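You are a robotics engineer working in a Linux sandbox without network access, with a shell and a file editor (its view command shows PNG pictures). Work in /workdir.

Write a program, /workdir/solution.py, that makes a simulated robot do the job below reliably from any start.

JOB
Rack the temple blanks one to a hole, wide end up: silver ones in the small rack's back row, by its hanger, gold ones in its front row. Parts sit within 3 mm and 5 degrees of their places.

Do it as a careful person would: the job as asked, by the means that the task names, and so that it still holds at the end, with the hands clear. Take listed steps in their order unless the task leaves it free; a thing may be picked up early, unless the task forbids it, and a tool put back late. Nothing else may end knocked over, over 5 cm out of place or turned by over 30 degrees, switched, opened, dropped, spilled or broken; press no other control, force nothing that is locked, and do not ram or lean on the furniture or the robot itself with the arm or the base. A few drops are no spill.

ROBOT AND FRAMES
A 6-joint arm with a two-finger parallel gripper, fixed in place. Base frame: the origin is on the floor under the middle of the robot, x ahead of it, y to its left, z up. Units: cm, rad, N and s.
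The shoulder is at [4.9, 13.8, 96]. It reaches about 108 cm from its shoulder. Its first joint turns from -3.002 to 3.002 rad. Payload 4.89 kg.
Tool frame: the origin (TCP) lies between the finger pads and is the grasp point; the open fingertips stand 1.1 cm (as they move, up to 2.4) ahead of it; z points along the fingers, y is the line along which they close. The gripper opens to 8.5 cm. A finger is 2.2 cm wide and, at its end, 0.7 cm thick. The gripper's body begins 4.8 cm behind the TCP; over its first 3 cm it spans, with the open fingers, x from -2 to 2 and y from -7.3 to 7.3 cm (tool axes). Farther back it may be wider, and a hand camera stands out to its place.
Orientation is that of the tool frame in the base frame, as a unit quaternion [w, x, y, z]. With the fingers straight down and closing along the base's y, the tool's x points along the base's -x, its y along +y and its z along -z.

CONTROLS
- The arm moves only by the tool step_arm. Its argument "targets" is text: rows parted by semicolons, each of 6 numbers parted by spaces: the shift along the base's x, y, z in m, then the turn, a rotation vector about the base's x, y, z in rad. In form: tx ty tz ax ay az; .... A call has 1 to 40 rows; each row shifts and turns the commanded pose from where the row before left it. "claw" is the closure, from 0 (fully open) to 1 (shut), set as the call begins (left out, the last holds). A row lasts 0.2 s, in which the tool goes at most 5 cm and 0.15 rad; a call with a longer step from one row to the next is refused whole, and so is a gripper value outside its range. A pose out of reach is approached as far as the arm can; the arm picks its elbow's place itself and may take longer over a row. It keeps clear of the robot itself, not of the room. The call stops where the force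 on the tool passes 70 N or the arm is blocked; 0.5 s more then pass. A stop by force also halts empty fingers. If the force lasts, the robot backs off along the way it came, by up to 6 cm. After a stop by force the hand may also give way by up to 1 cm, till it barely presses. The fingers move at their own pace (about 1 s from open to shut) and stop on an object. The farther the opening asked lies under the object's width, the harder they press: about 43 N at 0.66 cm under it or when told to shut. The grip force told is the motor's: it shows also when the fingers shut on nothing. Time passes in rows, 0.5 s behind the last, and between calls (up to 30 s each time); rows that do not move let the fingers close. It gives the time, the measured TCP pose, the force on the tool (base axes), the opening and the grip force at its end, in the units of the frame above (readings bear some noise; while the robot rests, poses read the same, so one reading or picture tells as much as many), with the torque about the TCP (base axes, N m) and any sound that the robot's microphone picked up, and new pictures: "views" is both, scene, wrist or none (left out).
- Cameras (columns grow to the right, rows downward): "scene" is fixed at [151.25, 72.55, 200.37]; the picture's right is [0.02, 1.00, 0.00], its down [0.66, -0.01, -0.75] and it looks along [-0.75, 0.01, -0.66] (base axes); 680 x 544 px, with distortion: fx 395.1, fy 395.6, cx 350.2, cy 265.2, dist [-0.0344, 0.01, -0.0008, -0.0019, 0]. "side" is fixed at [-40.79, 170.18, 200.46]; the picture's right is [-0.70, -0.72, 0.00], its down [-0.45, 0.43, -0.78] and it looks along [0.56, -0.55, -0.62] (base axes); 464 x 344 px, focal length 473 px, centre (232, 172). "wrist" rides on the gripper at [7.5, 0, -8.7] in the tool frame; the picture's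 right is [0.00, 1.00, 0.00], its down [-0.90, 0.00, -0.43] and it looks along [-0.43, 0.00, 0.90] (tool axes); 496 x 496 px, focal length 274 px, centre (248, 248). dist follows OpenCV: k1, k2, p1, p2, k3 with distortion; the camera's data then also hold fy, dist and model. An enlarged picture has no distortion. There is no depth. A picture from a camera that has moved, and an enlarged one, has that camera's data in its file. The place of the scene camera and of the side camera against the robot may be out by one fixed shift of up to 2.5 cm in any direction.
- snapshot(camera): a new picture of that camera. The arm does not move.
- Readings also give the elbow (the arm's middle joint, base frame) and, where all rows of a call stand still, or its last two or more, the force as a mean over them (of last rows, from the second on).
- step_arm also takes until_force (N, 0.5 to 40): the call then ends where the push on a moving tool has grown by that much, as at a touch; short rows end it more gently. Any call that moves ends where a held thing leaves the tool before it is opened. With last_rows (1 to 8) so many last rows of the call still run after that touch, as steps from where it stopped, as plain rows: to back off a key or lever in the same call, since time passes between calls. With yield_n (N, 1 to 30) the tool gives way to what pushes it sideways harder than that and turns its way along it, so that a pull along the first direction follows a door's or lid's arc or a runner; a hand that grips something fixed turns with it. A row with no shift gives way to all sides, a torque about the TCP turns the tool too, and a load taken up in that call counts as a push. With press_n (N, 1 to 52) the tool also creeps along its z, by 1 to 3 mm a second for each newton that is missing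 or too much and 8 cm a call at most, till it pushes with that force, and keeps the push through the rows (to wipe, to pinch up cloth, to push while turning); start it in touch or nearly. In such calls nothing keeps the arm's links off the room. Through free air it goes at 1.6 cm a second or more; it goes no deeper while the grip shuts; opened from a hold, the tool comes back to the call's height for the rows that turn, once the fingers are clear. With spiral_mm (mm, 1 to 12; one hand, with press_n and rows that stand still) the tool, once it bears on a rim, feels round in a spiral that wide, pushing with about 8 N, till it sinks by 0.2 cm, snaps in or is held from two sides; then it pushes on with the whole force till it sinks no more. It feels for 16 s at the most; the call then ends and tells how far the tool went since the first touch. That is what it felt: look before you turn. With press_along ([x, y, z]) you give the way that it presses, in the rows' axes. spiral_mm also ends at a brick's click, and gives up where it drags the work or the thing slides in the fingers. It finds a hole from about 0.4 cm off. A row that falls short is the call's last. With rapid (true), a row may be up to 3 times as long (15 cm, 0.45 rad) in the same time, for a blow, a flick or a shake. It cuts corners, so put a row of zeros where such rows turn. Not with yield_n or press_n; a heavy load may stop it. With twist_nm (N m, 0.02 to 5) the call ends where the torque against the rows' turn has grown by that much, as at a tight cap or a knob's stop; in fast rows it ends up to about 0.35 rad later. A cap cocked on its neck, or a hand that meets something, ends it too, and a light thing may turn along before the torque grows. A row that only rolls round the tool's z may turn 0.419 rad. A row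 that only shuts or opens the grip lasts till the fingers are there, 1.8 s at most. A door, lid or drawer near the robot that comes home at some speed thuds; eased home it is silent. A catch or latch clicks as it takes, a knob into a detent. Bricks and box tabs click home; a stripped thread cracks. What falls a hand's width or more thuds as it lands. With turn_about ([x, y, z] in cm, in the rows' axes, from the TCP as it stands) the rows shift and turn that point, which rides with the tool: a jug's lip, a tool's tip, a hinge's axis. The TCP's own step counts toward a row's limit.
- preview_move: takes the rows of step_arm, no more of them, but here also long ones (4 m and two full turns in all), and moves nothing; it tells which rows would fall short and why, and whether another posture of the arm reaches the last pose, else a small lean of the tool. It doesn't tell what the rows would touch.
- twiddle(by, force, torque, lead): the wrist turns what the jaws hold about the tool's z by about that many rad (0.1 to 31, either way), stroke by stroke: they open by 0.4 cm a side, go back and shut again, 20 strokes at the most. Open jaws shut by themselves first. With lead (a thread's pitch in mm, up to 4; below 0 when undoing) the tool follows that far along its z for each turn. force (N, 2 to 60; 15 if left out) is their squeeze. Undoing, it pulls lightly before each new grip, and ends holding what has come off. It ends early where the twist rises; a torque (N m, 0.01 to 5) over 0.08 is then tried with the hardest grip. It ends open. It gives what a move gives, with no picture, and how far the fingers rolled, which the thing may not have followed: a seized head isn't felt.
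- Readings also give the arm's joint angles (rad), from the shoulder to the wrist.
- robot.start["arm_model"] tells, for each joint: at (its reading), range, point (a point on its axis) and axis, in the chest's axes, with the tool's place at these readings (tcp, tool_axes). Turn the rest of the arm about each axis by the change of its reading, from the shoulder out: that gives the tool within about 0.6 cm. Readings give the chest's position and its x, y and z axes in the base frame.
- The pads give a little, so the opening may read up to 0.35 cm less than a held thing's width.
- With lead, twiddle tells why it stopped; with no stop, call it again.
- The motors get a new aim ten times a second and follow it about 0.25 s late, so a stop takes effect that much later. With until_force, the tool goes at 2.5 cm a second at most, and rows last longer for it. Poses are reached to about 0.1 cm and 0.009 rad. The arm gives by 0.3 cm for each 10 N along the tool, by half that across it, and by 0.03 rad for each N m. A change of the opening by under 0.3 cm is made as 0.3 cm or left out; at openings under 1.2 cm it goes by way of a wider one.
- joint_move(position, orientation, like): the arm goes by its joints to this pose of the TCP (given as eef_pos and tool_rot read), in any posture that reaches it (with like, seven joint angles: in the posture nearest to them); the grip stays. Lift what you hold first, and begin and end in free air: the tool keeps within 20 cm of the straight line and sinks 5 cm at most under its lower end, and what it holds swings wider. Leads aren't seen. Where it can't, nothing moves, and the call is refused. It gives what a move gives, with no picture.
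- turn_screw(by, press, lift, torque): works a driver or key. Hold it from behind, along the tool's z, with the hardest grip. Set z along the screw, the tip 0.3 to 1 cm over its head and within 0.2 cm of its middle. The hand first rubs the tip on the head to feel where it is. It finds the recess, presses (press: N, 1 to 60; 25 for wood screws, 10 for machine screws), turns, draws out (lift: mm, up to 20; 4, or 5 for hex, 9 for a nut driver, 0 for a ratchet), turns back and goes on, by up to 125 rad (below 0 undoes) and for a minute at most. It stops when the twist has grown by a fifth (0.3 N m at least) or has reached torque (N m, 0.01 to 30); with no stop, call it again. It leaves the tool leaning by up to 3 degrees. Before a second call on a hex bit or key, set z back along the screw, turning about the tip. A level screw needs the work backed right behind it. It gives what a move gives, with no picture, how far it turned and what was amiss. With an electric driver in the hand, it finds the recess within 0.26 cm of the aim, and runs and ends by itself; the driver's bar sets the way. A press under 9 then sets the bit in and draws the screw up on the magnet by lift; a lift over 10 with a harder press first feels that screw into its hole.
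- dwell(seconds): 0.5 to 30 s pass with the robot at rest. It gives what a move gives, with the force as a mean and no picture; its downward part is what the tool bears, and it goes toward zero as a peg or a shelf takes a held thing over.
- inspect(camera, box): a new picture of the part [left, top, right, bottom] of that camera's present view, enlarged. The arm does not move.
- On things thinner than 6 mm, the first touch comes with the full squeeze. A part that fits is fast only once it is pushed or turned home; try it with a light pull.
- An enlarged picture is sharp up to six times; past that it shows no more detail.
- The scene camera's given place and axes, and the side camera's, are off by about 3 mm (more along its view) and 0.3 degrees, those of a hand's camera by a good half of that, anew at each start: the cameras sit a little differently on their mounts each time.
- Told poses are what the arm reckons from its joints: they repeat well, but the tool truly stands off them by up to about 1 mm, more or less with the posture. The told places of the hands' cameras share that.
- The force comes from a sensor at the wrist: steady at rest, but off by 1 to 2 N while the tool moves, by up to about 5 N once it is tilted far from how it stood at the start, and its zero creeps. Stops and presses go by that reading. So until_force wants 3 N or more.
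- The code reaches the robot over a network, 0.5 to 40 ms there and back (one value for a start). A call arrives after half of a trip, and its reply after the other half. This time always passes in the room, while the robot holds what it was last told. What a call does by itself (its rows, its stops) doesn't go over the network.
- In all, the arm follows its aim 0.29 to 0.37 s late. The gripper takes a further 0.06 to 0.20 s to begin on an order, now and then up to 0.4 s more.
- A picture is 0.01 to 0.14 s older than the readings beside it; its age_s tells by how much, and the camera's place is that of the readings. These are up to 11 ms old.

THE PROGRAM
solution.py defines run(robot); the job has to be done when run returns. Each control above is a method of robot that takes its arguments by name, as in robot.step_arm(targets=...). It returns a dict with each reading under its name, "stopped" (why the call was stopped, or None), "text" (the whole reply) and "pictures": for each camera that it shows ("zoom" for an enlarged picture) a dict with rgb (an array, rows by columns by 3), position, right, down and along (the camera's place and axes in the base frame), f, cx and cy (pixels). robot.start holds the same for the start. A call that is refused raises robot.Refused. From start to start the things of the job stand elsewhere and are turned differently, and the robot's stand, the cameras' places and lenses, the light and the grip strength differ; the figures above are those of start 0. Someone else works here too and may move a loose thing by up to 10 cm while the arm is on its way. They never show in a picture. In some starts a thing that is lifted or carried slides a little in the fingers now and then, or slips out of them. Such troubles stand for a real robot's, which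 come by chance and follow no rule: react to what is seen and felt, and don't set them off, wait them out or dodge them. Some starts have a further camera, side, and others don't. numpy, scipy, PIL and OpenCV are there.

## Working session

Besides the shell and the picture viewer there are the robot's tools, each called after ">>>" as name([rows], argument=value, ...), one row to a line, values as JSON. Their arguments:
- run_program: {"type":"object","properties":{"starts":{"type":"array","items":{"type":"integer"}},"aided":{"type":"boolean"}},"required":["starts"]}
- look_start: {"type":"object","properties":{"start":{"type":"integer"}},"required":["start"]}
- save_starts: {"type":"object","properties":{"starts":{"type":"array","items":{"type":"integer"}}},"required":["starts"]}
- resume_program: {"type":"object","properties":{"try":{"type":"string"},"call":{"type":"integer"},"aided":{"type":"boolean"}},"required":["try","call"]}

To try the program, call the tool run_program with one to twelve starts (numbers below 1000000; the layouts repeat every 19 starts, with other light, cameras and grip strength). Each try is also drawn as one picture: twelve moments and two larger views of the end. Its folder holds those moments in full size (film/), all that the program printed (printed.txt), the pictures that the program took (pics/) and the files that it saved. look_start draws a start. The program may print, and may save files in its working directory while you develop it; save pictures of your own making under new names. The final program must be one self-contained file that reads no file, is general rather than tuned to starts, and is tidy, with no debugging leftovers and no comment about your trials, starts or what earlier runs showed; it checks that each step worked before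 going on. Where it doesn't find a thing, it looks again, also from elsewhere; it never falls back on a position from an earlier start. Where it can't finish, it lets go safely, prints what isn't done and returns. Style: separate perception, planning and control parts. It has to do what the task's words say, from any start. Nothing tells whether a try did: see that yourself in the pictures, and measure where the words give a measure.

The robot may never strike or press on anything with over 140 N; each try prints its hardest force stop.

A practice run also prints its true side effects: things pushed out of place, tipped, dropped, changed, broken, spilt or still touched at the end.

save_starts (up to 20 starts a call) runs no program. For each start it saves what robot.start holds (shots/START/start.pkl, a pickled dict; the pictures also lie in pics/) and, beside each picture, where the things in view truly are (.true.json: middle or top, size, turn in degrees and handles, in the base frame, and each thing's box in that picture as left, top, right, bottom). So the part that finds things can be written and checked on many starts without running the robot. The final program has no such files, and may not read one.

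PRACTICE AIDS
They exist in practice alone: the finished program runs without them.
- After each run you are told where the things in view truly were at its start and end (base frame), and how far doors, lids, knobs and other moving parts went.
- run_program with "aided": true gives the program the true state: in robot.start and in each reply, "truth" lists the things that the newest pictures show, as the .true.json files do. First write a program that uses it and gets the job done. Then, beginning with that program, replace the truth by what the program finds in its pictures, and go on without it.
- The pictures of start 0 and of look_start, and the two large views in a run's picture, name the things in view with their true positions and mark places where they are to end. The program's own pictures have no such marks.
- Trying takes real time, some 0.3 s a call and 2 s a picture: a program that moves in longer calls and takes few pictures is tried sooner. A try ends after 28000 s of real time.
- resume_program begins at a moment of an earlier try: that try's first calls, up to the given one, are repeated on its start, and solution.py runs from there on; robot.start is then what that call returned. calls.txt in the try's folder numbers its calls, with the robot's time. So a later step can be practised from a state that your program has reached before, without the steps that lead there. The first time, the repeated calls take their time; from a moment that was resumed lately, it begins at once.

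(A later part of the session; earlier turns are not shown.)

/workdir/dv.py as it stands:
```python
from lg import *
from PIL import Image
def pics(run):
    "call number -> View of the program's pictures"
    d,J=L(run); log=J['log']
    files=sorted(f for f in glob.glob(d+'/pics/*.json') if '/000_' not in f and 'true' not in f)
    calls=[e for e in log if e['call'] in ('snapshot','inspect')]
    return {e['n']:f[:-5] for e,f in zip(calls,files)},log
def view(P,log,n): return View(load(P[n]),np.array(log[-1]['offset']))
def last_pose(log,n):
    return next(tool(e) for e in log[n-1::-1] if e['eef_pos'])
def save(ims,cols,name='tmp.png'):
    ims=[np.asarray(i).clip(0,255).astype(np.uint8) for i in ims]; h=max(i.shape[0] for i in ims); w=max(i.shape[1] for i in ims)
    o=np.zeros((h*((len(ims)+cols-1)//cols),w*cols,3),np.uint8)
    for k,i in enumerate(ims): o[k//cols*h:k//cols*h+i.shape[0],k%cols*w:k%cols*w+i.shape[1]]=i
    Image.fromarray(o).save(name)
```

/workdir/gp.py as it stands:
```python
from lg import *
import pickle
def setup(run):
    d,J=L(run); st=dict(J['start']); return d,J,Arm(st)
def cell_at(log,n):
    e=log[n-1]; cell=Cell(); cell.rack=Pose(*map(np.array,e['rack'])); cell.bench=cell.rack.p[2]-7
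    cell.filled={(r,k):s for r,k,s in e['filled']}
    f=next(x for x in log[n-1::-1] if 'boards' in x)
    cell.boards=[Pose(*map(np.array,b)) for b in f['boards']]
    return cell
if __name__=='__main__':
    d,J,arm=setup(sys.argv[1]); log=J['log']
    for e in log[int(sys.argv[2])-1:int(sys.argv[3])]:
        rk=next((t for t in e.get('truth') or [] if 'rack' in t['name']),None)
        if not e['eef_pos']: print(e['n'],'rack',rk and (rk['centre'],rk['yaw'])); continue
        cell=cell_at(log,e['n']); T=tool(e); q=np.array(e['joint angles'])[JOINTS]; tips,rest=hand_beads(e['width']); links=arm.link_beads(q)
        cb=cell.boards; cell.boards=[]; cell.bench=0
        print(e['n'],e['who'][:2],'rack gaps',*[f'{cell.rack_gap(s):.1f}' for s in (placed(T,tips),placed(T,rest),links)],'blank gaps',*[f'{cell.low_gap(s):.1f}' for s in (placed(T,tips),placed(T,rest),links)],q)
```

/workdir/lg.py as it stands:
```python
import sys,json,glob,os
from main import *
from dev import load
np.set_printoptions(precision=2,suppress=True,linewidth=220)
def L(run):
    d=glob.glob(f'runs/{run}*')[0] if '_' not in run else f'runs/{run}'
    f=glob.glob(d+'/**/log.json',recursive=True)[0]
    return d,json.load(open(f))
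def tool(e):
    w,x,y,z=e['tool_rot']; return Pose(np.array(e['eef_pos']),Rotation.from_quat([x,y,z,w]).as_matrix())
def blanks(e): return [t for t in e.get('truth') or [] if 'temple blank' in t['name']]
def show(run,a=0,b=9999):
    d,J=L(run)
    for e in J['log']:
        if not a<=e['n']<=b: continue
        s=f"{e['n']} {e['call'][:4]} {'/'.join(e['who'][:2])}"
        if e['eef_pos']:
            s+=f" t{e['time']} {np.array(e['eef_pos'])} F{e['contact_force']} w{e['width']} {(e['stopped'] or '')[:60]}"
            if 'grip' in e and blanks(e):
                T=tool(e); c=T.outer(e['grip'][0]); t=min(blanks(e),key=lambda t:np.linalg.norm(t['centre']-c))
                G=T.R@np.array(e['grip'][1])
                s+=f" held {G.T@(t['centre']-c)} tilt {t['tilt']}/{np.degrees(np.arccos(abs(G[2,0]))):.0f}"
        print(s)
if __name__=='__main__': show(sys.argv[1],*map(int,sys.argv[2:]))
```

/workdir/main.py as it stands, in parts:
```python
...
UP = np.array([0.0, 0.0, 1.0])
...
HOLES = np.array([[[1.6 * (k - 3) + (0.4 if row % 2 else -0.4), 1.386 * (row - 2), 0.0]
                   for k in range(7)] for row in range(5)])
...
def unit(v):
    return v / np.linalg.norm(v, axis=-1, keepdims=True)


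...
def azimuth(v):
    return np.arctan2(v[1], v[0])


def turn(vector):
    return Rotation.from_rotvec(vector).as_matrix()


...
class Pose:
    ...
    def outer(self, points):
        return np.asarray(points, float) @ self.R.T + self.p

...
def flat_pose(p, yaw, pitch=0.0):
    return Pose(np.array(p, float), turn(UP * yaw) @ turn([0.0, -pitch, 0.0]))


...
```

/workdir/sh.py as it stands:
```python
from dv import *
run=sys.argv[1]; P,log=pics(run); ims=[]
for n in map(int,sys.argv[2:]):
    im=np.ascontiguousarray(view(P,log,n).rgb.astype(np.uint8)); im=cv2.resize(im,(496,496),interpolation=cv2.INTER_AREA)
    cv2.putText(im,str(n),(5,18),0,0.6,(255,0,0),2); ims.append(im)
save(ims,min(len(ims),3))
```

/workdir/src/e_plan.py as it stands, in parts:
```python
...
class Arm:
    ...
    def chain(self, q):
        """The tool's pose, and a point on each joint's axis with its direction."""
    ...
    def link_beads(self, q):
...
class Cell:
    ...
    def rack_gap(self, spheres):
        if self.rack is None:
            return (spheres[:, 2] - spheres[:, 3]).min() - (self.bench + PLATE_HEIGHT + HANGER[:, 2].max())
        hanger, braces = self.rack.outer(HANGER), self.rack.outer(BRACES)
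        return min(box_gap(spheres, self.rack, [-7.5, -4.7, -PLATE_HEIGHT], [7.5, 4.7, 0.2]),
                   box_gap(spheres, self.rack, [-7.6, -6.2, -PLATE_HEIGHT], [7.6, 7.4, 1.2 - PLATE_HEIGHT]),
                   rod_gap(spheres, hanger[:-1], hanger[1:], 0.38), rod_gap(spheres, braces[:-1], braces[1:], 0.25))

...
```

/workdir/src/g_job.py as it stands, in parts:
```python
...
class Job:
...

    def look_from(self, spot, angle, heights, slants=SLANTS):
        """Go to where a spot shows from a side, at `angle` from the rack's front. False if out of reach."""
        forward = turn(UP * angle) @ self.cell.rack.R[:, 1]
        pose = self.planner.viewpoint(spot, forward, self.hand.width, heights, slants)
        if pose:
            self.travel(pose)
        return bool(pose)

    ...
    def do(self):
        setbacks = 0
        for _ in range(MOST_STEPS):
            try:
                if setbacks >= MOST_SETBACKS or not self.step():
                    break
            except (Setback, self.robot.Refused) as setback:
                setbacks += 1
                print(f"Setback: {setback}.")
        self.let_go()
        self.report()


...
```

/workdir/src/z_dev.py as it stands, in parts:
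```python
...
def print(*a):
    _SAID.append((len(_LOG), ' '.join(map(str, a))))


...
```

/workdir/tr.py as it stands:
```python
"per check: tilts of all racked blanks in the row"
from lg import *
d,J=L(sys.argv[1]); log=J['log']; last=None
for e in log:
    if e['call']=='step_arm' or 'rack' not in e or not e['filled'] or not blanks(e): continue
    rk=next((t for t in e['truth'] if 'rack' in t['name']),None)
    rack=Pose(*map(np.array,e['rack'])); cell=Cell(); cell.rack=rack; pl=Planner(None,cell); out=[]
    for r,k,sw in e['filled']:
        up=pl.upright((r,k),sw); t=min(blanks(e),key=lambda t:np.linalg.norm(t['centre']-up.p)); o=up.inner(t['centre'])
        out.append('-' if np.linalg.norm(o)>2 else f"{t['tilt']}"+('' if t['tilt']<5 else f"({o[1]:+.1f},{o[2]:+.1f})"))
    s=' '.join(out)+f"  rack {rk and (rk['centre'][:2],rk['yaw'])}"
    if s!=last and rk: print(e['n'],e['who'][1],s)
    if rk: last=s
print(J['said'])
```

View /workdir/tmp.png

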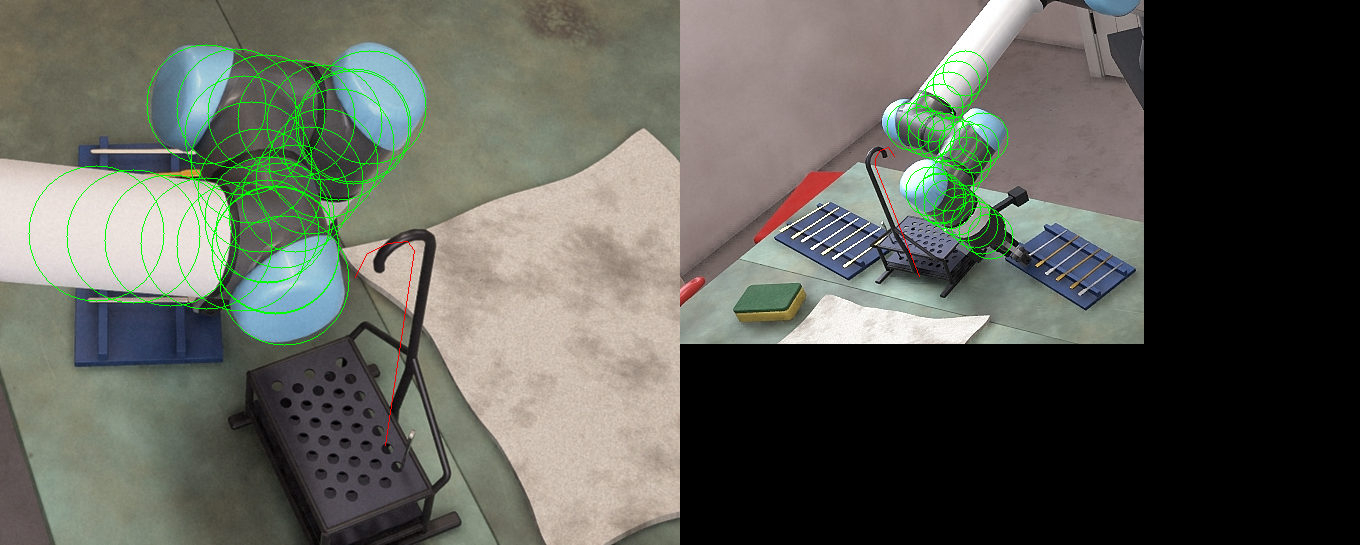

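```bash
cd /workdir; cat > lk2.py <<'E'
from gp import *
rows=[]
for p in sorted(sum([glob.glob(f'runs/{r}*') for r in sys.argv[1:]],[])):
    run=os.path.basename(p); d,J,arm=setup(run); log=J['log']; tr=[]
    for e in log:
        rk=next((t for t in e.get('truth') or [] if 'small coating rack' in t['name']),None)
        if rk and not e['eef_pos']: tr.append((e['n'],np.array(rk['centre'])))
    for e in log:
        if not e['eef_pos'] or 'rack' not in e or e['who'][0]=='open_to': continue
        cell=cell_at(log,e['n']); q=np.array(e['joint angles'])[JOINTS]; links=arm.link_beads(q)
        g=np.array([cell.rack_gap(links[i:i+1]) for i in range(len(links))])
        if g.min()<2.3:
            a=[c for n,c in tr if n<e['n']-1]; b=[c for n,c in tr if n>e['n']]
            mv=np.linalg.norm(b[0]-a[-1]) if a and b else -1
            _,pts,axes=arm.chain(q); fore=unit(pts[3]-pts[2]); ac=unit(pts[4]-pts[3]); H=cell.rack.outer(np.vstack([np.linspace(HANGER[i],HANGER[i+1],10) for i in range(5)]))
            h=H[np.linalg.norm(H-links[g.argmin(),:3],axis=1).argmin()]-pts[3]
            rows.append((g[15],f"{run[-2:]}:{e['n']} g15 {g[15]:.1f} min {g.min():.1f}#{g.argmin()} fore {h@fore:.1f} ac {h@ac:.1f} up {h@np.cross(fore,ac):.1f} moved {mv:.1f}"))
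rows.sort()
for g,s in rows[:34]: print(s)
E
python lk2.py 011 012
```

```text
44:156 g15 1.1 min 1.1#15 fore 5.6 ac -1.2 up 1.6 moved 0.2
48:27 g15 1.2 min 1.1#16 fore 5.7 ac -1.4 up 0.7 moved 0.9
29:28 g15 1.3 min 1.3#16 fore 5.9 ac -1.5 up 0.7 moved 0.8
48:13 g15 1.7 min 1.7#17 fore 6.4 ac 0.3 up 0.8 moved 0.0
44:19 g15 1.8 min 1.8#15 fore 6.4 ac -0.2 up 1.9 moved 0.0
29:41 g15 1.9 min 1.2#16 fore 5.9 ac -3.0 up 0.7 moved 0.2
29:13 g15 1.9 min 1.9#17 fore 6.6 ac 0.4 up 1.0 moved 0.0
48:231 g15 1.9 min 1.9#15 fore 6.6 ac -0.8 up 0.8 moved 0.2
31:269 g15 1.9 min 1.9#15 fore 6.7 ac -0.3 up 0.4 moved 0.0
48:226 g15 1.9 min 1.9#15 fore 6.6 ac -1.0 up 1.0 moved 0.2
31:295 g15 1.9 min 1.9#15 fore 6.7 ac -0.1 up 0.4 moved 0.0
31:256 g15 2.0 min 2.0#15 fore 6.7 ac -0.2 up 0.3 moved 0.0
31:217 g15 2.0 min 2.0#15 fore 6.8 ac -0.2 up 0.4 moved 0.0
31:536 g15 2.1 min 1.3#16 fore 6.1 ac -3.1 up 0.1 moved 0.0
31:230 g15 2.1 min 2.1#15 fore 6.8 ac -0.2 up 0.3 moved 0.0
31:575 g15 2.1 min 1.3#16 fore 6.0 ac -3.3 up 0.1 moved 0.0
31:601 g15 2.1 min 1.3#16 fore 6.1 ac -3.3 up 0.3 moved 0.0
31:549 g15 2.1 min 1.4#16 fore 6.2 ac -3.1 up 0.2 moved 0.0
31:588 g15 2.1 min 1.3#16 fore 6.1 ac -3.2 up 0.3 moved 0.0
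31:243 g15 2.2 min 2.2#15 fore 6.9 ac -0.2 up 0.3 moved 0.0
31:562 g15 2.2 min 1.5#16 fore 6.3 ac -3.1 up 0.1 moved 0.0
31:282 g15 2.2 min 2.2#15 fore 7.0 ac -0.2 up 0.3 moved 0.0
48:139 g15 2.8 min 1.3#16 fore 5.3 ac -5.4 up 0.7 moved 0.0
28:69 g15 3.0 min 1.9#16 fore 6.2 ac -4.6 up 1.2 moved 0.0
40:29 g15 3.1 min 1.6#16 fore 5.7 ac -5.4 up 0.6 moved 0.0
32:262 g15 3.1 min 1.4#16 fore 5.1 ac -6.0 up 0.7 moved 0.0
47:42 g15 3.2 min 2.1#16 fore 6.5 ac -4.5 up 1.1 moved 0.0
34:286 g15 3.2 min 2.1#16 fore 6.6 ac -4.4 up 1.0 moved 0.0
44:249 g15 3.6 min 1.2#16 fore 2.4 ac -8.0 up 0.4 moved 0.0
34:13 g15 3.7 min 1.9#16 fore 5.3 ac -6.5 up 0.7 moved 0.0
31:408 g15 3.7 min 1.2#16 fore 1.3 ac -8.4 up -0.2 moved 0.0
31:486 g15 3.7 min 1.3#16 fore 1.4 ac -8.4 up -0.4 moved 0.0
31:512 g15 3.7 min 1.3#16 fore 1.3 ac -8.4 up -0.3 moved 0.0
31:460 g15 3.7 min 1.3#16 fore 1.4 ac -8.4 up -0.4 moved 0.0
```

```bash
cd /workdir; cat > sq.py <<'E'
"compact call sequence"
from lg import *
d,J=L(sys.argv[1]); log=J['log']; said={}
for n,t in J['said']: said.setdefault(n,[]).append(t)
a,b=map(int,sys.argv[2:4]); last=None; out=[]
for e in log[a-1:b]:
    w=[x for x in e['who'] if x not in ('travel','look','zoom','lower','rise','open_to','settle','look_from')]
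    w=w[0] if w else e['who'][-1]
    if w!=last: out.append(f"{e['n']}:{w}"+(f"(L{len(e['lying'])})" if 'lying' in e else ''))
    last=w
    for t in said.get(e['n'],[]): out.append('<'+t.replace('Setback: ','').replace('a blank ','')+'>')
print(' '.join(out))
E
python sq.py 012_start48 165 420; python - <<'E'
from lg import *
d,J=L('012_start48'); last=None
for e in J['log'][178:]:
    if 'lying' in e:
        s=[(c,np.round(p,1).tolist(),round(np.degrees(azimuth(np.array(a))))) for c,p,a in e['lying'] if p[2]<77.8 or p[2]>78.5]
        if s!=last: print(e['n'],s)
        last=s
E
```

```text
165:set_down 166:insert 168:look_at_tops 170:pick 171:confirm(L5) 172:pick 175:insert 177:check_grip(L4) <has turned in the fingers.> 180:put_down 181:check_hold <slipped out of the fingers.> 182:scan 185:place_stray 191:scan 194:place_stray 196:pick 197:confirm(L5) 198:pick 201:lay 205:pick 206:confirm(L5) 207:pick 210:insert 212:check_grip(L4) 213:insert 215:set_down 216:insert 218:look_at_tops 220:extract <stood askew in its hole.> 225:lay 229:pick 230:confirm(L5) 231:pick 234:insert 236:check_grip(L4) 237:insert 238:set_down 239:insert 241:look_at_tops 243:pick 244:confirm(L4) 245:pick 248:lay 252:pick 253:confirm(L4) 254:pick 257:insert 259:check_grip(L3) 260:insert 261:set_down 262:insert 264:look_at_tops 266:pick 267:confirm(L3) 268:pick 271:lay 275:pick 276:confirm(L3) 277:pick 280:insert 282:check_grip(L2) 283:insert 285:set_down 286:insert 288:look_at_tops 290:pick 291:confirm(L2) 292:pick 295:lay 299:pick 300:confirm(L2) 301:pick 304:insert 306:check_grip(L1) 307:insert 308:set_down 309:insert 311:look_at_tops 313:scan 322:place_stray 324:scan 327:place_stray 329:scan 332:place_stray 334:scan 337:look_at_tops 343:scan 346:place_stray 358:scan 376:place_stray 380:scan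 401:place_stray 405:scan <The silver row is full.> <Not done: 1 holes of the gold row are empty.>
179 []
197 [('gold', [64.5, 36.6, 76.1], -31)]
325 [('gold', [64.3, 36.5, 76.1], -31)]
330 [('gold', [64.4, 36.5, 76.2], -30)]
359 [('silver', [64.4, 36.5, 76.2], -31)]
```

```bash
cd /workdir; python tr.py 012_start45 | tail -12 | cut -c1-170; python sq.py 012_start45 225 352; python sh.py 012_start45 238 252 266 
```

```text
145 look_at_tops 3 2 3 2 2 2 2  rack ([60.6, 50.7], -45.0)
159 look_at_tops 3 2 3 2 2 2 2 2  rack ([60.6, 50.7], -45.0)
173 look_at_tops 3 2 3 2 2 2 2 2 2  rack ([60.6, 50.7], -45.0)
187 look_at_tops 3 2 3 2 2 2 2 2 2 2  rack ([60.6, 50.7], -45.0)
201 look_at_tops 3 2 3 2 2 2 2 2 2 2 3  rack ([60.6, 50.7], -45.0)
216 look_at_tops 3 2 3 2 2 2 2 2 2 2 3 2  rack ([60.6, 50.7], -45.0)
231 look_at_tops 3 2 3 2 2 2 2 2 2 2 3 2 3  rack ([60.6, 50.7], -45.0)
329 look_at_tops 3 2 3 2 2 2 2 2 2 2 3 2 3 5(-0.0,-0.3)  rack ([60.6, 50.7], -45.0)
340 confirm 3 2 3 2 2 2 2 2 2 2 3 2 6(-0.1,-0.3)  rack ([60.6, 50.7], -45.0)
346 check_grip 3 2 3 2 2 2 2 2 2 2 3 2 6(-0.1,-0.4)  rack ([60.6, 50.7], -45.0)
352 look_at_tops 3 2 3 2 2 2 2 2 2 2 3 2 6(-0.1,-0.4) 3  rack ([60.6, 50.7], -45.0)
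[[24, 'Setback: a blank did not go into its hole.'], [238, 'Setback: the rack is not where it was.'], [252, 'Setback: the rack is not where it was.'], [266, 'Setback: the
225:insert 227:set_down 228:insert 230:look_at_tops 232:pick 233:confirm(L1) 234:pick 237:insert <the rack is not where it was.> 239:lay 243:locate_rack 246:pick 247:confirm(L1) 248:pick 251:insert <the rack is not where it was.> 253:lay 257:locate_rack 260:pick 261:confirm(L1) 262:pick 265:insert <the rack is not where it was.> 267:lay 271:locate_rack 274:pick 275:confirm(L1) 276:pick 279:insert <the rack is not where it was.> 281:lay 285:locate_rack 288:pick 289:confirm(L1) 290:pick 293:insert <the rack is not where it was.> 295:lay 299:locate_rack 302:pick 303:confirm(L1) 304:pick 307:insert <the rack is not where it was.> 309:lay 313:locate_rack 316:pick 317:confirm(L1) 318:pick 321:insert 323:check_grip(L0) 324:insert 325:set_down 326:insert 328:look_at_tops 330:extract <stood askew in its hole.> 335:lay 339:pick 340:confirm(L1) 341:pick 344:insert 346:check_grip(L0) 347:insert 348:set_down 349:insert 351:look_at_tops <The silver row is full.> <The gold row is full.>
```

View /workdir/tmp.png

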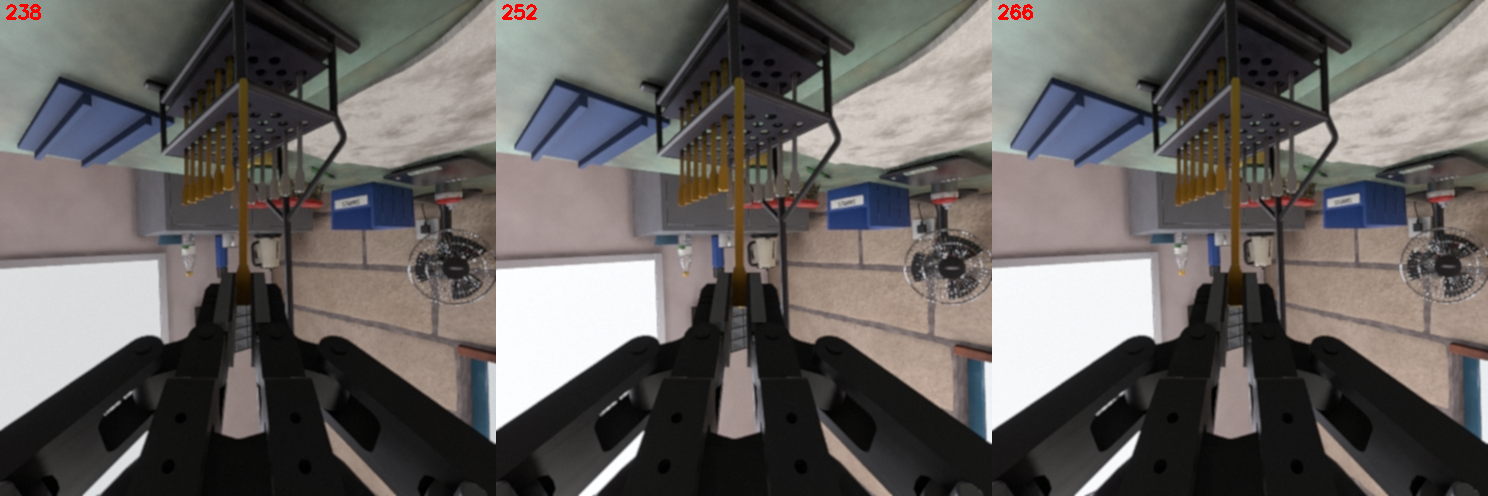

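```bash
cd /workdir; cat > rk.py <<'E'
from lg import *
for p in sorted(sum([glob.glob(f'runs/{r}*') for r in sys.argv[1:]],[])):
    run=os.path.basename(p); d,J=L(run); log=J['log']; A={'insert':[],'look_at_tops':[],'locate_rack':[]}
    for e,f in zip(log,log[1:]):
        if e['call']=='step_arm' or e['who'][1] not in A or 'rack' not in f: continue
        rk=next((t for t in e.get('truth') or [] if 'small coating rack' in t['name']),None)
        if not rk: continue
        r=Pose(*map(np.array,f['rack'])); n=len(e['filled'])-(e['who'][1]=='look_at_tops'); n=min(max(n,0),13); slot=(4 if n<7 else 0,6-n%7)
        T=flat_pose([*rk['centre'][:2],83],np.radians(rk['yaw'])); err=r.outer(HOLES[slot])-T.outer(HOLES[slot]+[0,-0.55,0])
        R=turn(UP*np.radians(-5)); A[e['who'][1]].append(R.T@err)
    print(run[-2:],*[f"{k[:6]} {np.median(v,0)} sd {np.std(v,0)}" for k,v in A.items() if k!='locate_rack'],'loc',np.array(A['locate_rack'][-1]))
E
python rk.py 012; for s in "45 20 25" "46 34 39" "44 66 71" "41 221 226" "41 370 375"; do set -- $s; python lg.py 012_start$1 $2 $3 | grep step | cut -c1-170; echo; done
```

```text
21 step insert/rack_one t27.0 [63.6  48.79 94.44] F[-0.3, 0.1, -3.2] w0.76  held [ 0.02  0.02 -0.23] tilt 2/2
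22 step lower/set_down t28.4 [63.58 48.79 93.54] F[-0.3, 0.5, -1.4] w0.76 stopped in row 4: the force on the tool changed by as much a held [ 0.12 -0.06 -0.26] tilt 2/2
23 step lower/set_down t29.4 [63.56 48.77 93.54] F[0.5, 0.1, -2.0] w0.76 stopped in row 2: the force on the tool changed by as much a held [ 0.12 -0.04 -0.27] tilt 2/2
24 step set_down/insert t30.6 [63.67 48.77 95.56] F[0.0, -0.3, -3.2] w0.76  held [ 0.1  -0.02 -0.27] tilt 2/2
25 step travel/lay t35.4 [70.73 36.48 83.73] F[-0.4, -1.9, 1.1] w0.76  held [ 0.1  -0.04 -0.18] tilt 90/90

34 step insert/rack_one t65.7 [81.27 52.26 94.34] F[0.4, 0.0, -0.5] w0.77  held [ 0.01  0.02 -0.14] tilt 4/2
35 step settle/insert t66.8 [81.18 52.33 94.44] F[0.5, 0.0, -0.6] w0.77  held [ 0.01 -0.04 -0.24] tilt 4/2
36 step lower/set_down t68.3 [81.19 52.32 93.63] F[0.9, -0.2, 0.4] w0.77 stopped in row 4: the force on the tool changed by as much a held [ 0.02 -0.04 -0.22] tilt 4/2
37 step lower/set_down t69.3 [81.17 52.3  93.63] F[1.2, 0.0, 0.8] w0.77 stopped in row 3: the force on the tool changed by as much a held [ 0.02 -0.01 -0.23] tilt 4/2
38 step set_down/insert t70.5 [81.22 52.31 95.45] F[0.9, 0.2, -1.0] w0.77  held [ 0.02 -0.05 -0.16] tilt 3/2
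39 step travel/lay t76.1 [44.39 63.23 83.77] F[1.0, -0.1, 0.1] w0.77  held [ 0.    0.04 -0.17] tilt 87/90

67 step insert/rack_one t115.5 [57.88 47.43 94.61] F[-1.9, 1.6, -2.2] w0.76  held [ 0.01  0.05 -0.2 ] tilt 2/2
68 step lower/set_down t116.9 [57.86 47.42 93.69] F[-0.2, 1.5, -1.0] w0.76 stopped in row 5: the force on the tool changed by as much a held [ 0.03  0.05 -0.2 ] tilt 2/2
69 step lower/set_down t118.0 [57.84 47.41 93.69] F[-1.1, 1.4, -0.6] w0.76 stopped in row 2: the force on the tool changed by as much a held [ 0.03  0.07 -0.22] tilt 2/2
70 step set_down/insert t119.0 [57.84 47.38 95.64] F[-1.5, 1.1, -2.0] w0.76  held [-0.02  0.1  -0.23] tilt 2/2
71 step travel/lay t124.2 [67.91 35.75 83.86] F[-0.9, -0.1, 0.4] w0.76  held [ 0.16  0.02 -0.24] tilt 90/90

222 step insert/rack_one t423.8 [58.52 53.03 94.25] F[3.4, -0.7, 2.2] w0.76  held [ 0.11 -0.03 -0.11] tilt 3/2
223 step lower/set_down t425.3 [58.5  53.01 93.4 ] F[3.7, -0.7, 2.9] w0.76 stopped in row 5: the force on the tool changed by as much a held [ 0.05 -0.01 -0.12] tilt 3/2
224 step lower/set_down t426.4 [58.47 52.99 93.39] F[3.3, -0.5, 3.0] w0.76 stopped in row 3: the force on the tool changed by as much a held [ 0.06  0.   -0.13] tilt 4/2
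225 step set_down/insert t427.6 [58.53 53.07 95.37] F[3.7, -0.6, 1.6] w0.76  held [ 0.07 -0.03 -0.05] tilt 4/2
226 step travel/lay t432.6 [39.44 74.91 83.76] F[0.4, 0.3, -0.5] w0.76  held [ 0.07 -0.09 -0.12] tilt 88/89

371 step insert/rack_one t693.0 [54.99 56.44 94.56] F[3.1, -0.5, 2.1] w0.76  held [ 0.01  0.05 -0.03] tilt 4/2
372 step lower/set_down t694.4 [54.98 56.43 93.66] F[3.6, 0.0, 3.1] w0.76 stopped in row 5: the force on the tool changed by as much a held [ 0.01  0.06 -0.04] tilt 4/2
373 step lower/set_down t695.5 [54.96 56.42 93.65] F[3.6, -0.5, 3.3] w0.76 stopped in row 3: the force on the tool changed by as much a held [ 0.02 -0.02 -0.07] tilt 4/2
374 step set_down/insert t696.7 [54.89 56.48 95.66] F[3.5, -0.6, 1.9] w0.76  held [ 0.02 -0.03 -0.08] tilt 3/2
375 step travel/lay t704.0 [65.59 38.81 83.78] F[0.6, -0.5, 2.0] w0.76  held [-0.09 -0.    0.08] tilt 87/90
Traceback (most recent call last):
  File "/workdir/rk.py", line 11, in <module>
    print(run[-2:],*[f"{k[:6]} {np.median(v,0)} sd {np.std(v,0)}" for k,v in A.items() if k!='locate_rack'],'loc',np.array(A['locate_rack'][-1]))
                                                                                                                           ~~~~~~~~~~~~~~~~^^^^
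IndexError: list index out of range
```

```bash
cd /workdir; sed -i "s/,'loc',np.array(A\['locate_rack'\]\[-1\]))/,'loc',np.array(A['locate_rack'][-1:]))/" rk.py; python rk.py 012
```

```text
38 insert [ 0.05 -0.21  0.18] sd [0.04 0.02 0.02] look_a [ 0.04 -0.2   0.05] sd [0.02 0.03 0.01] loc []
39 insert [ 0.02 -0.3   0.11] sd [0.03 0.04 0.01] look_a [-0.01 -0.33  0.01] sd [0.04 0.03 0.02] loc []
40 insert [ 0.08 -0.12  0.02] sd [0.05 0.01 0.03] look_a [ 0.03 -0.11 -0.04] sd [0.01 0.02 0.01] loc []
41 insert [ 0.03 -0.24  0.14] sd [0.05 0.03 0.03] look_a [ 0.01 -0.22  0.03] sd [0.03 0.02 0.03] loc []
42 insert [ 0.01 -0.11  0.03] sd [0.04 0.02 0.03] look_a [-0.02 -0.1  -0.04] sd [0.01 0.01 0.02] loc []
43 insert [ 0.05 -0.14  0.03] sd [0.05 0.02 0.03] look_a [-0.02 -0.13  0.02] sd [0.02 0.01 0.02] loc []
44 insert [ 0.05 -0.17  0.13] sd [0.03 0.02 0.02] look_a [-0.02 -0.18  0.05] sd [0.03 0.02 0.02] loc []
45 insert [-0.02 -0.14  0.15] sd [0.06 0.03 0.06] look_a [ 0.   -0.16  0.06] sd [0.02 0.03 0.01] loc [[-0.09 -0.11  0.05]]
46 insert [-0.07 -0.17  0.08] sd [0.05 0.02 0.02] look_a [-0.1  -0.18  0.01] sd [0.02 0.02 0.02] loc []
47 insert [-0.08 -0.24  0.17] sd [0.03 0.02 0.02] look_a [-0.1  -0.23  0.06] sd [0.01 0.01 0.01] loc []
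48 insert [-0.01 -0.21  0.08] sd [0.04 0.03 0.01] look_a [-0.03 -0.21  0.01] sd [0.04 0.05 0.02] loc []
49 insert [ 0.04 -0.19  0.09] sd [0.04 0.01 0.02] look_a [ 0.02 -0.15  0.04] sd [0.02 0.01 0.02] loc []
```

```bash
cd /workdir; python sq.py 012_start38 185 300; python lg.py 012_start38 188 222 | cut -c1-150 | grep -v "travel/look"; python sh.py 012_start38 193 199 208 211 213 216
```

```text
185:confirm(L8) 186:pick 189:insert 191:check_grip(L7) <has turned in the fingers.> 194:put_down 195:let_go 198:scan 201:place_stray 207:pick 208:confirm(L8) <is not as it seemed.> 209:pick 210:confirm(L8) 211:pick 215:nudge <could not be gripped.> 221:scan 224:place_stray 230:scan 233:place_stray 239:pick 240:confirm(L8) <is not as it seemed.> 241:pick 242:confirm(L8) 243:pick 247:nudge <could not be gripped.> 253:scan 256:place_stray 262:scan 265:place_stray 271:pick 272:confirm(L8) <is not as it seemed.> 273:pick 274:confirm(L8) 275:pick 279:nudge <could not be gripped.> 285:scan 288:place_stray 294:scan 297:place_stray
188 step rise/pick t345.9 [87.93 18.87 83.65] F[0.6, 1.7, -0.6] w0.76  held [ 0.01  0.01 -1.69] tilt 76/90
189 step travel/insert t351.7 [68.43 52.46 95.55] F[-0.4, -0.6, 0.1] w0.76  held [-0.02  0.02 -1.62] tilt 14/2
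190 snap look/insert
191 insp zoom/check_grip
192 step rise/check_grip t353.1 [68.47 52.45 98.05] F[-0.2, -0.8, -0.4] w0.76  held [-0.02  0.02 -1.58] tilt 14/2
193 insp zoom/check_grip
194 step travel/put_down t360.2 [48.94 70.11 90.19] F[0.7, 0.6, 0.1] w0.76  held [0.86 0.02 2.93] tilt 76/38
195 step lower/let_go t366.6 [48.89 70.18 79.68] F[0.4, 0.7, 0.1] w0.0 stopped in row 30: the force on the tool changed by as much  held [3.31 2.47 3.
196 step open_to/let_go t367.6 [48.89 70.18 79.67] F[0.3, 0.6, 0.2] w1.48  held [3.24 2.4  3.19] tilt 92/38
197 step rise/let_go t369.1 [48.93 70.19 83.71] F[0.5, 0.8, 0.1] w1.48  held [0.15 2.43 0.74] tilt 93/38
199 snap look/scan
200 insp zoom/scan
202 insp zoom/place_stray
204 insp zoom/place_stray
206 insp zoom/place_stray
207 step travel/pick t384.2 [53.33 69.61 84.82] F[-0.5, 0.0, 0.0] w1.48 
208 snap look/confirm
209 step travel/pick t386.1 [53.58 69.16 84.69] F[-0.1, 0.1, -0.6] w1.48 
210 snap look/confirm
211 step lower/pick t389.2 [53.7  69.13 80.61] F[-0.2, -0.1, 0.2] w1.48 stopped in row 12: the force on the tool changed by as much 
212 step open_to/pick t390.9 [53.7  69.13 80.61] F[-0.2, -0.2, -0.2] w0.19 
213 step open_to/pick t391.9 [53.7  69.13 80.61] F[-0.1, -0.1, -0.3] w1.48 
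214 step pick/move_one t393.4 [53.73 69.15 84.59] F[-0.1, -0.1, -0.8] w1.48 
215 step travel/nudge t399.1 [53.05 70.64 84.81] F[0.4, -0.1, -0.2] w1.48 
216 step open_to/nudge t400.4 [53.05 70.64 84.81] F[0.4, -0.1, 0.0] w0.0 
217 step lower/nudge t403.8 [53.09 70.63 80.45] F[0.0, 0.2, 0.7] w0.0 stopped in row 13: the force on the tool changed by as much 
218 step nudge/pick t406.1 [54.85 72.48 80.43] F[0.2, 0.4, -0.1] w0.0 
219 step rise/nudge t407.5 [54.84 72.47 84.48] F[0.0, 0.1, -0.6] w0.0 
220 step open_to/nudge t408.8 [54.83 72.43 84.41] F[0.1, 0.2, -0.5] w1.48 
222 snap look/scanTraceback (most recent call last):
  File "/workdir/sh.py", line 4, in <module>
    im=np.ascontiguousarray(view(P,log,n).rgb.astype(np.uint8)); im=cv2.resize(im,(496,496),interpolation=cv2.INTER_AREA)
                            ~~~~^^^^^^^^^
  File "/workdir/dv.py", line 9, in view
    def view(P,log,n): return View(load(P[n]),np.array(log[-1]['offset']))
                                        ~^^^
KeyError: 211
```

```bash
cd /workdir; python sh.py 012_start38 191 200 208 210 223 242; python - <<'E'
from lg import *
d,J=L('012_start38'); last=None
for e in J['log'][197:320]:
    if 'lying' in e:
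        s=[(c,np.round(p,1).tolist(),round(np.degrees(azimuth(np.array(a)))),round(np.degrees(np.arcsin(a[2])))) for c,p,a in e['lying'] if p[1]>66 and p[0]<60]
        t=[(t['name'][:4],t['centre'],t['yaw'],t['tilt']) for t in blanks(e) if t['centre'][1]>66 and t['centre'][0]<60]
        if (s,t)!=last: print(e['n'],s,'T',t)
        last=(s,t)
E
python sq.py 012_start38 297 330
```

```text
199 [('gold', [56.2, 68.6, 78.1], 20, 0)] T [('gold', [56.4, 68.8, 78.1], -71.0, 90), ('silv', [53.6, 69.2, 78.4], -163.0, 93)]
208 [('gold', [56.4, 68.8, 78.1], 19, 0), ('silver', [53.7, 69.2, 78.6], -43, 2)] T [('gold', [56.4, 68.8, 78.1], -71.0, 90), ('silv', [53.6, 69.2, 78.4], -163.0, 93)]
210 [('gold', [56.4, 68.8, 78.1], 19, 0), ('silver', [53.7, 69.0, 78.2], 135, -2)] T [('gold', [56.4, 68.8, 78.1], -71.0, 90), ('silv', [53.6, 69.2, 78.4], -163.0, 93)]
222 [('gold', [56.4, 68.8, 78.1], 19, 0), ('silver', [53.8, 69.1, 78.3], 136, -2)] T [('gold', [56.4, 68.8, 78.1], -71.0, 90), ('silv', [53.5, 69.2, 78.4], -162.0, 93)]
231 [('gold', [56.3, 68.8, 78.2], 19, 0), ('silver', [53.6, 69.1, 78.7], -43, 3)] T [('gold', [56.4, 68.8, 78.1], -71.0, 90), ('silv', [53.5, 69.2, 78.4], -162.0, 93)]
240 [('gold', [56.4, 68.8, 78.2], 19, -1), ('silver', [53.6, 69.3, 78.5], -43, 2)] T [('gold', [56.4, 68.8, 78.1], -71.0, 90), ('silv', [53.5, 69.2, 78.4], -162.0, 93)]
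242 [('gold', [56.4, 68.8, 78.2], 19, -1), ('silver', [53.5, 69.2, 78.4], 139, -2)] T [('gold', [56.4, 68.8, 78.1], -71.0, 90), ('silv', [53.5, 69.2, 78.4], -162.0, 93)]
254 [('gold', [56.4, 68.8, 78.2], 19, -1), ('silver', [53.5, 69.1, 78.5], 139, -2)] T [('gold', [56.2, 68.5, 78.1], -70.0, 90), ('silv', [53.3, 68.9, 78.3], -162.0, 93)]
263 [('gold', [56.2, 68.5, 78.2], 20, -1), ('silver', [53.1, 68.6, 79.1], -43, 8)] T [('gold', [56.2, 68.5, 78.1], -70.0, 90), ('silv', [53.3, 68.9, 78.3], -162.0, 93)]
272 [('silver', [53.4, 68.9, 78.6], -39, 2), ('gold', [56.2, 68.6, 78.3], 20, 0)] T [('gold', [56.2, 68.5, 78.1], -70.0, 90), ('silv', [53.3, 68.9, 78.3], -162.0, 93)]
274 [('gold', [56.2, 68.6, 78.3], 20, 0), ('silver', [53.3, 68.8, 78.4], 138, -2)] T [('gold', [56.2, 68.5, 78.1], -70.0, 90), ('silv', [53.3, 68.9, 78.3], -162.0, 93)]
286 [('gold', [56.2, 68.6, 78.3], 20, 0), ('silver', [53.3, 68.7, 78.6], 143, -2)] T [('gold', [56.2, 68.5, 78.1], -70.0, 90), ('silv', [53.2, 68.9, 78.2], 54.0, 94)]
295 [('silver', [53.2, 68.9, 78.3], 144, -3), ('gold', [56.2, 68.5, 78.2], 20, 0)] T [('gold', [56.2, 68.5, 78.1], -70.0, 90), ('silv', [53.2, 68.9, 78.2], 54.0, 94)]
304 [('silver', [53.5, 68.7, 78.4], 144, -4), ('gold', [56.2, 68.6, 78.2], 20, 0)] T [('gold', [56.2, 68.5, 78.1], -70.0, 90), ('silv', [53.2, 68.9, 78.2], 54.0, 94)]
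313 [('gold', [56.2, 68.6, 78.2], 20, 0)] T [('gold', [56.4, 68.7, 78.1], -70.0, 90)]
316 [('gold', [56.3, 68.8, 78.1], 20, 0)] T [('gold', [56.4, 68.7, 78.1], -70.0, 90)]
297:place_stray 303:pick 304:confirm(L8) 305:pick 308:lay 312:scan 315:pick 316:confirm(L8) 317:pick 320:insert 322:check_grip(L7) 323:insert 324:set_down
```

View /workdir/tmp.png

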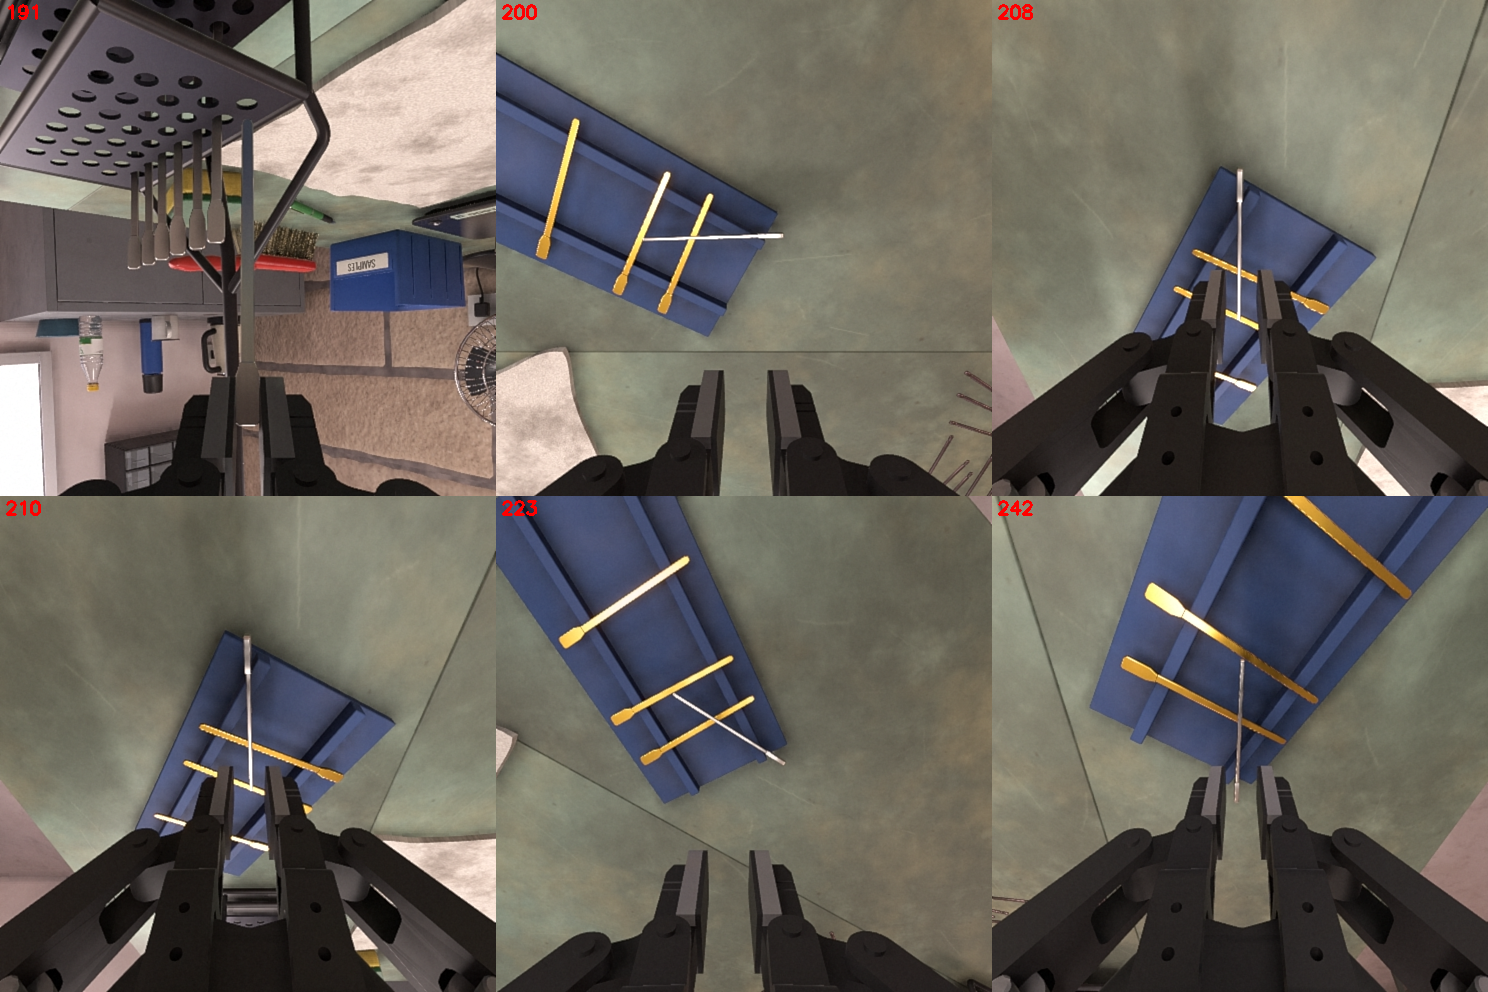

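```bash
cd /workdir; cat > st.py <<'E'
"strays: estimate and truth per look"
from lg import *
d,J=L(sys.argv[1]); last=None; a,b=map(int,sys.argv[2:4]); log=J['log']
start=[t['centre'] for t in blanks(J['start'])]
def odd(c,tilt): return not (abs(c[2]-78.1)<0.15 and abs(tilt-90)<2) and not (abs(c[2]-83.2)<0.15 and tilt<12) and c[2]<84.5
for e in log[a-1:b]:
    if 'lying' in e:
        s=[(c[0],np.round(p,1).tolist(),round(np.degrees(azimuth(np.array(a)))),round(np.degrees(np.arcsin(a[2])))) for c,p,a in e['lying'] if abs(p[2]-78.1)>0.25 or abs(a[2])>0.04]
        t=[(t['name'][0],t['centre'],t['yaw'],t['tilt']) for t in blanks(e) if odd(t['centre'],t['tilt'])]
        if (s,t)!=last: print(e['n'],*s,'T',*t)
        last=(s,t)
E
python sq.py 012_start46 50 100; python st.py 012_start46 50 100;  python lg.py 012_start46 52 92 | grep step | cut -c1-130 | grep -v "look_from"
```

```text
50:check_grip(L13) 51:insert 53:set_down 54:check_hold <slipped out of the fingers.> 55:scan 79:look_at_tops 81:extract 86:lay 90:pick 91:confirm(L14) 92:pick 95:insert 97:check_grip(L13) <has turned in the fingers.> 100:put_down
50 T
52 step settle/insert t97.7 [81.13 52.21 94.43] F[0.8, 0.1, -1.1] w0.77  held [0.05 0.01 0.14] tilt 2/2
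53 step lower/set_down t100.2 [81.17 52.23 90.33] F[1.0, -0.3, 1.6] w0.0 stopped in row 11: the held thing left the tool; the comm
54 step open_to/check_hold t101.3 [81.16 52.23 90.31] F[1.0, -0.3, -0.3] w1.47 
81 step travel/extract t136.1 [77.72 52.49 89.66] F[1.1, 0.1, -0.6] w1.47 
82 step open_to/extract t137.0 [77.72 52.48 89.64] F[0.8, 0.1, -0.7] w1.47 
83 step extract/search_rack t139.5 [80.78 52.08 88.65] F[0.4, -0.5, -0.2] w1.47 
84 step open_to/extract t140.8 [80.79 52.13 88.69] F[0.1, 1.9, -0.3] w0.79 
85 step extract/search_rack t144.1 [80.82 52.09 95.53] F[1.0, 0.2, -1.3] w0.77  held [-0.04  0.02 -0.24] tilt 1/0
86 step travel/lay t149.8 [44.18 63.32 83.73] F[1.3, -0.7, -0.5] w0.77  held [ 0.03  0.07 -0.16] tilt 89/90
87 step lower/lay t152.9 [44.19 63.33 79.89] F[0.9, -0.9, 1.1] w0.77 stopped in row 12: the force on the tool changed by as much  
88 step open_to/lay t154.0 [44.19 63.33 79.89] F[0.7, -0.5, -0.1] w1.47  held [-0.05  0.01 -0.13] tilt 90/90
89 step rise/lay t155.5 [44.18 63.3  83.91] F[0.6, -0.4, -0.6] w1.47 
90 step travel/pick t156.7 [44.18 63.31 83.78] F[1.0, -0.5, -0.7] w1.47 
92 step lower/pick t159.9 [44.08 63.46 79.65] F[0.8, -0.7, 0.2] w1.47 
```

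```bash
cd /workdir; python sq.py 012_start41 245 330; python st.py 012_start41 245 330;  python sq.py 012_start41 383 480; python st.py 012_start41 383 480; python sq.py 012_start49 170 200; python sq.py 012_start40 95 115;python sq.py 012_start40 198 260; python sq.py 012_start43 330 350
```

```text
245:confirm(L5) 246:pick 249:lay 250:check_hold <slipped out of the fingers.> 251:scan 254:place_stray 256:pick 257:confirm(L5) 258:pick <could not be gripped.> 262:scan 265:place_stray 267:pick 268:confirm(L5) 269:pick <could not be gripped.> 273:scan 276:place_stray 278:pick 279:confirm(L5) 280:pick <could not be gripped.> 284:scan 287:place_stray 289:pick 290:confirm(L5) 291:pick <could not be gripped.> 295:scan 298:place_stray 300:pick 301:confirm(L5) 302:pick 305:lay 309:pick 310:confirm(L5) 311:pick 314:insert 316:check_grip(L4) 317:insert 318:set_down 321:insert 323:look_at_tops 325:pick 326:confirm(L4) 327:pick 330:lay
245 ('g', [79.1, 31.9, 78.4], 36, 0) T
252 ('g', [79.1, 31.9, 78.4], 36, 0) T ('g', [33.3, 73.2, 76.9], 58.0, 90)
257 ('g', [33.2, 73.2, 77.0], 148, 1) ('g', [79.1, 31.9, 78.4], 36, 0) T ('g', [33.3, 73.2, 76.9], 58.0, 90)
263 ('g', [79.1, 31.9, 78.4], 36, 0) ('g', [33.1, 73.2, 76.8], 148, 1) T ('g', [32.8, 72.5, 76.9], 58.0, 90)
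268 ('g', [32.9, 72.5, 77.0], 148, 1) ('g', [79.1, 31.9, 78.4], 36, 0) T ('g', [32.8, 72.5, 76.9], 58.0, 90)
274 ('g', [79.1, 31.9, 78.4], 36, 0) ('g', [32.7, 72.5, 76.7], 148, 1) T ('g', [32.8, 72.6, 76.9], 58.0, 90)
279 ('g', [32.8, 72.5, 77.0], 148, 1) ('g', [79.1, 31.9, 78.4], 36, 0) T ('g', [32.8, 72.6, 76.9], 58.0, 90)
285 ('g', [79.1, 31.9, 78.4], 36, 0) ('g', [32.8, 72.4, 76.9], 148, 1) T ('g', [32.8, 72.5, 76.9], 58.0, 90)
290 ('g', [32.7, 72.5, 77.0], 148, 1) ('g', [79.1, 31.9, 78.4], 36, 0) T ('g', [32.8, 72.5, 76.9], 58.0, 90)
296 ('g', [79.1, 31.9, 78.4], 36, 0) ('g', [32.6, 72.5, 76.8], 148, 1) T ('g', [32.8, 72.5, 76.9], 58.0, 90)
301 ('g', [32.8, 72.5, 77.0], 148, 1) ('g', [79.1, 31.9, 78.4], 36, 0) T ('g', [32.8, 72.5, 76.9], 58.0, 90)
310 ('g', [79.1, 31.9, 78.4], 36, 0) T
383:pick 384:insert 385:check_hold <slipped out of the fingers.> 386:scan 389:place_stray 399:pick 400:confirm(L3) 401:pick 404:lay 408:pick 409:confirm(L3) 410:pick 413:insert 415:check_grip(L2) 416:insert 417:set_down 418:insert 420:look_at_tops 422:pick 423:confirm(L2) 424:pick 427:lay 431:pick 432:confirm(L2) 433:pick 436:insert 438:check_grip(L1) 439:insert 441:set_down 448:insert 450:look_at_tops 452:nudge 458:scan 461:place_stray 465:pick 466:confirm(L1) <is not where it was.> 467:nudge 473:scan 476:place_stray
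387 ('g', [79.1, 31.9, 78.4], 36, 0) T ('g', [47.8, 50.7, 76.3], -97.0, 89)
400 ('g', [47.9, 50.7, 76.0], -95, -1) ('g', [79.1, 31.9, 78.4], 36, 0) T ('g', [47.8, 50.7, 76.3], -97.0, 89)
432 ('g', [47.9, 50.7, 76.0], -95, -1) T ('g', [47.8, 50.7, 76.3], -97.0, 89)
459 ('g', [47.9, 50.7, 76.0], -95, -1) T ('g', [47.4, 50.7, 76.1], -8.0, 90)
466 ('g', [47.3, 50.7, 76.3], -99, 3) T ('g', [47.4, 50.7, 76.1], -8.0, 90)
474 ('g', [47.1, 50.2, 74.6], -98, 3) T ('g', [47.6, 50.7, 76.1], -11.0, 90)
170:insert 171:look_at_tops 173:pick 174:confirm(L7) 175:pick 178:lay <there is no clear way for the arm.> <there is no clear way for the arm.> <there is no clear way for the arm.> <there is no clear way for the arm.> <there is no clear way for the arm.> <there is no clear way for the arm.> 182:pick 183:confirm(L7) 184:pick 187:lay 191:pick 192:confirm(L7) 193:pick 196:insert 198:check_grip(L6) 199:insert 200:set_down
95:pick 98:lay 102:pick 103:confirm(L9) <is not where it was.> 104:pick 105:confirm(L9) 106:pick 110:lay 114:pick 115:confirm(L9)
198:insert 200:check_grip(L3) <has turned in the fingers.> 203:lay 207:pick 208:confirm(L4) <is not where it was.> 209:pick 210:confirm(L4) 211:pick 214:insert 216:check_grip(L3) 217:insert 218:set_down 219:insert 221:look_at_tops 223:pick 224:confirm(L3) 225:pick 228:insert 230:check_grip(L2) 231:insert 232:set_down 233:insert 235:look_at_tops 237:pick 238:confirm(L2) 239:pick 242:lay 244:check_hold <slipped out of the fingers.> 245:scan 248:pick 249:confirm(L2) 250:pick 253:lay 257:pick 258:confirm(L2) 259:pick
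330:place_stray(L2) 337:pick 338:confirm(L4) <is not where it was.> 339:pick 340:confirm(L4) 341:pick 344:lay 348:pick 349:confirm(L4) 350:pick
```

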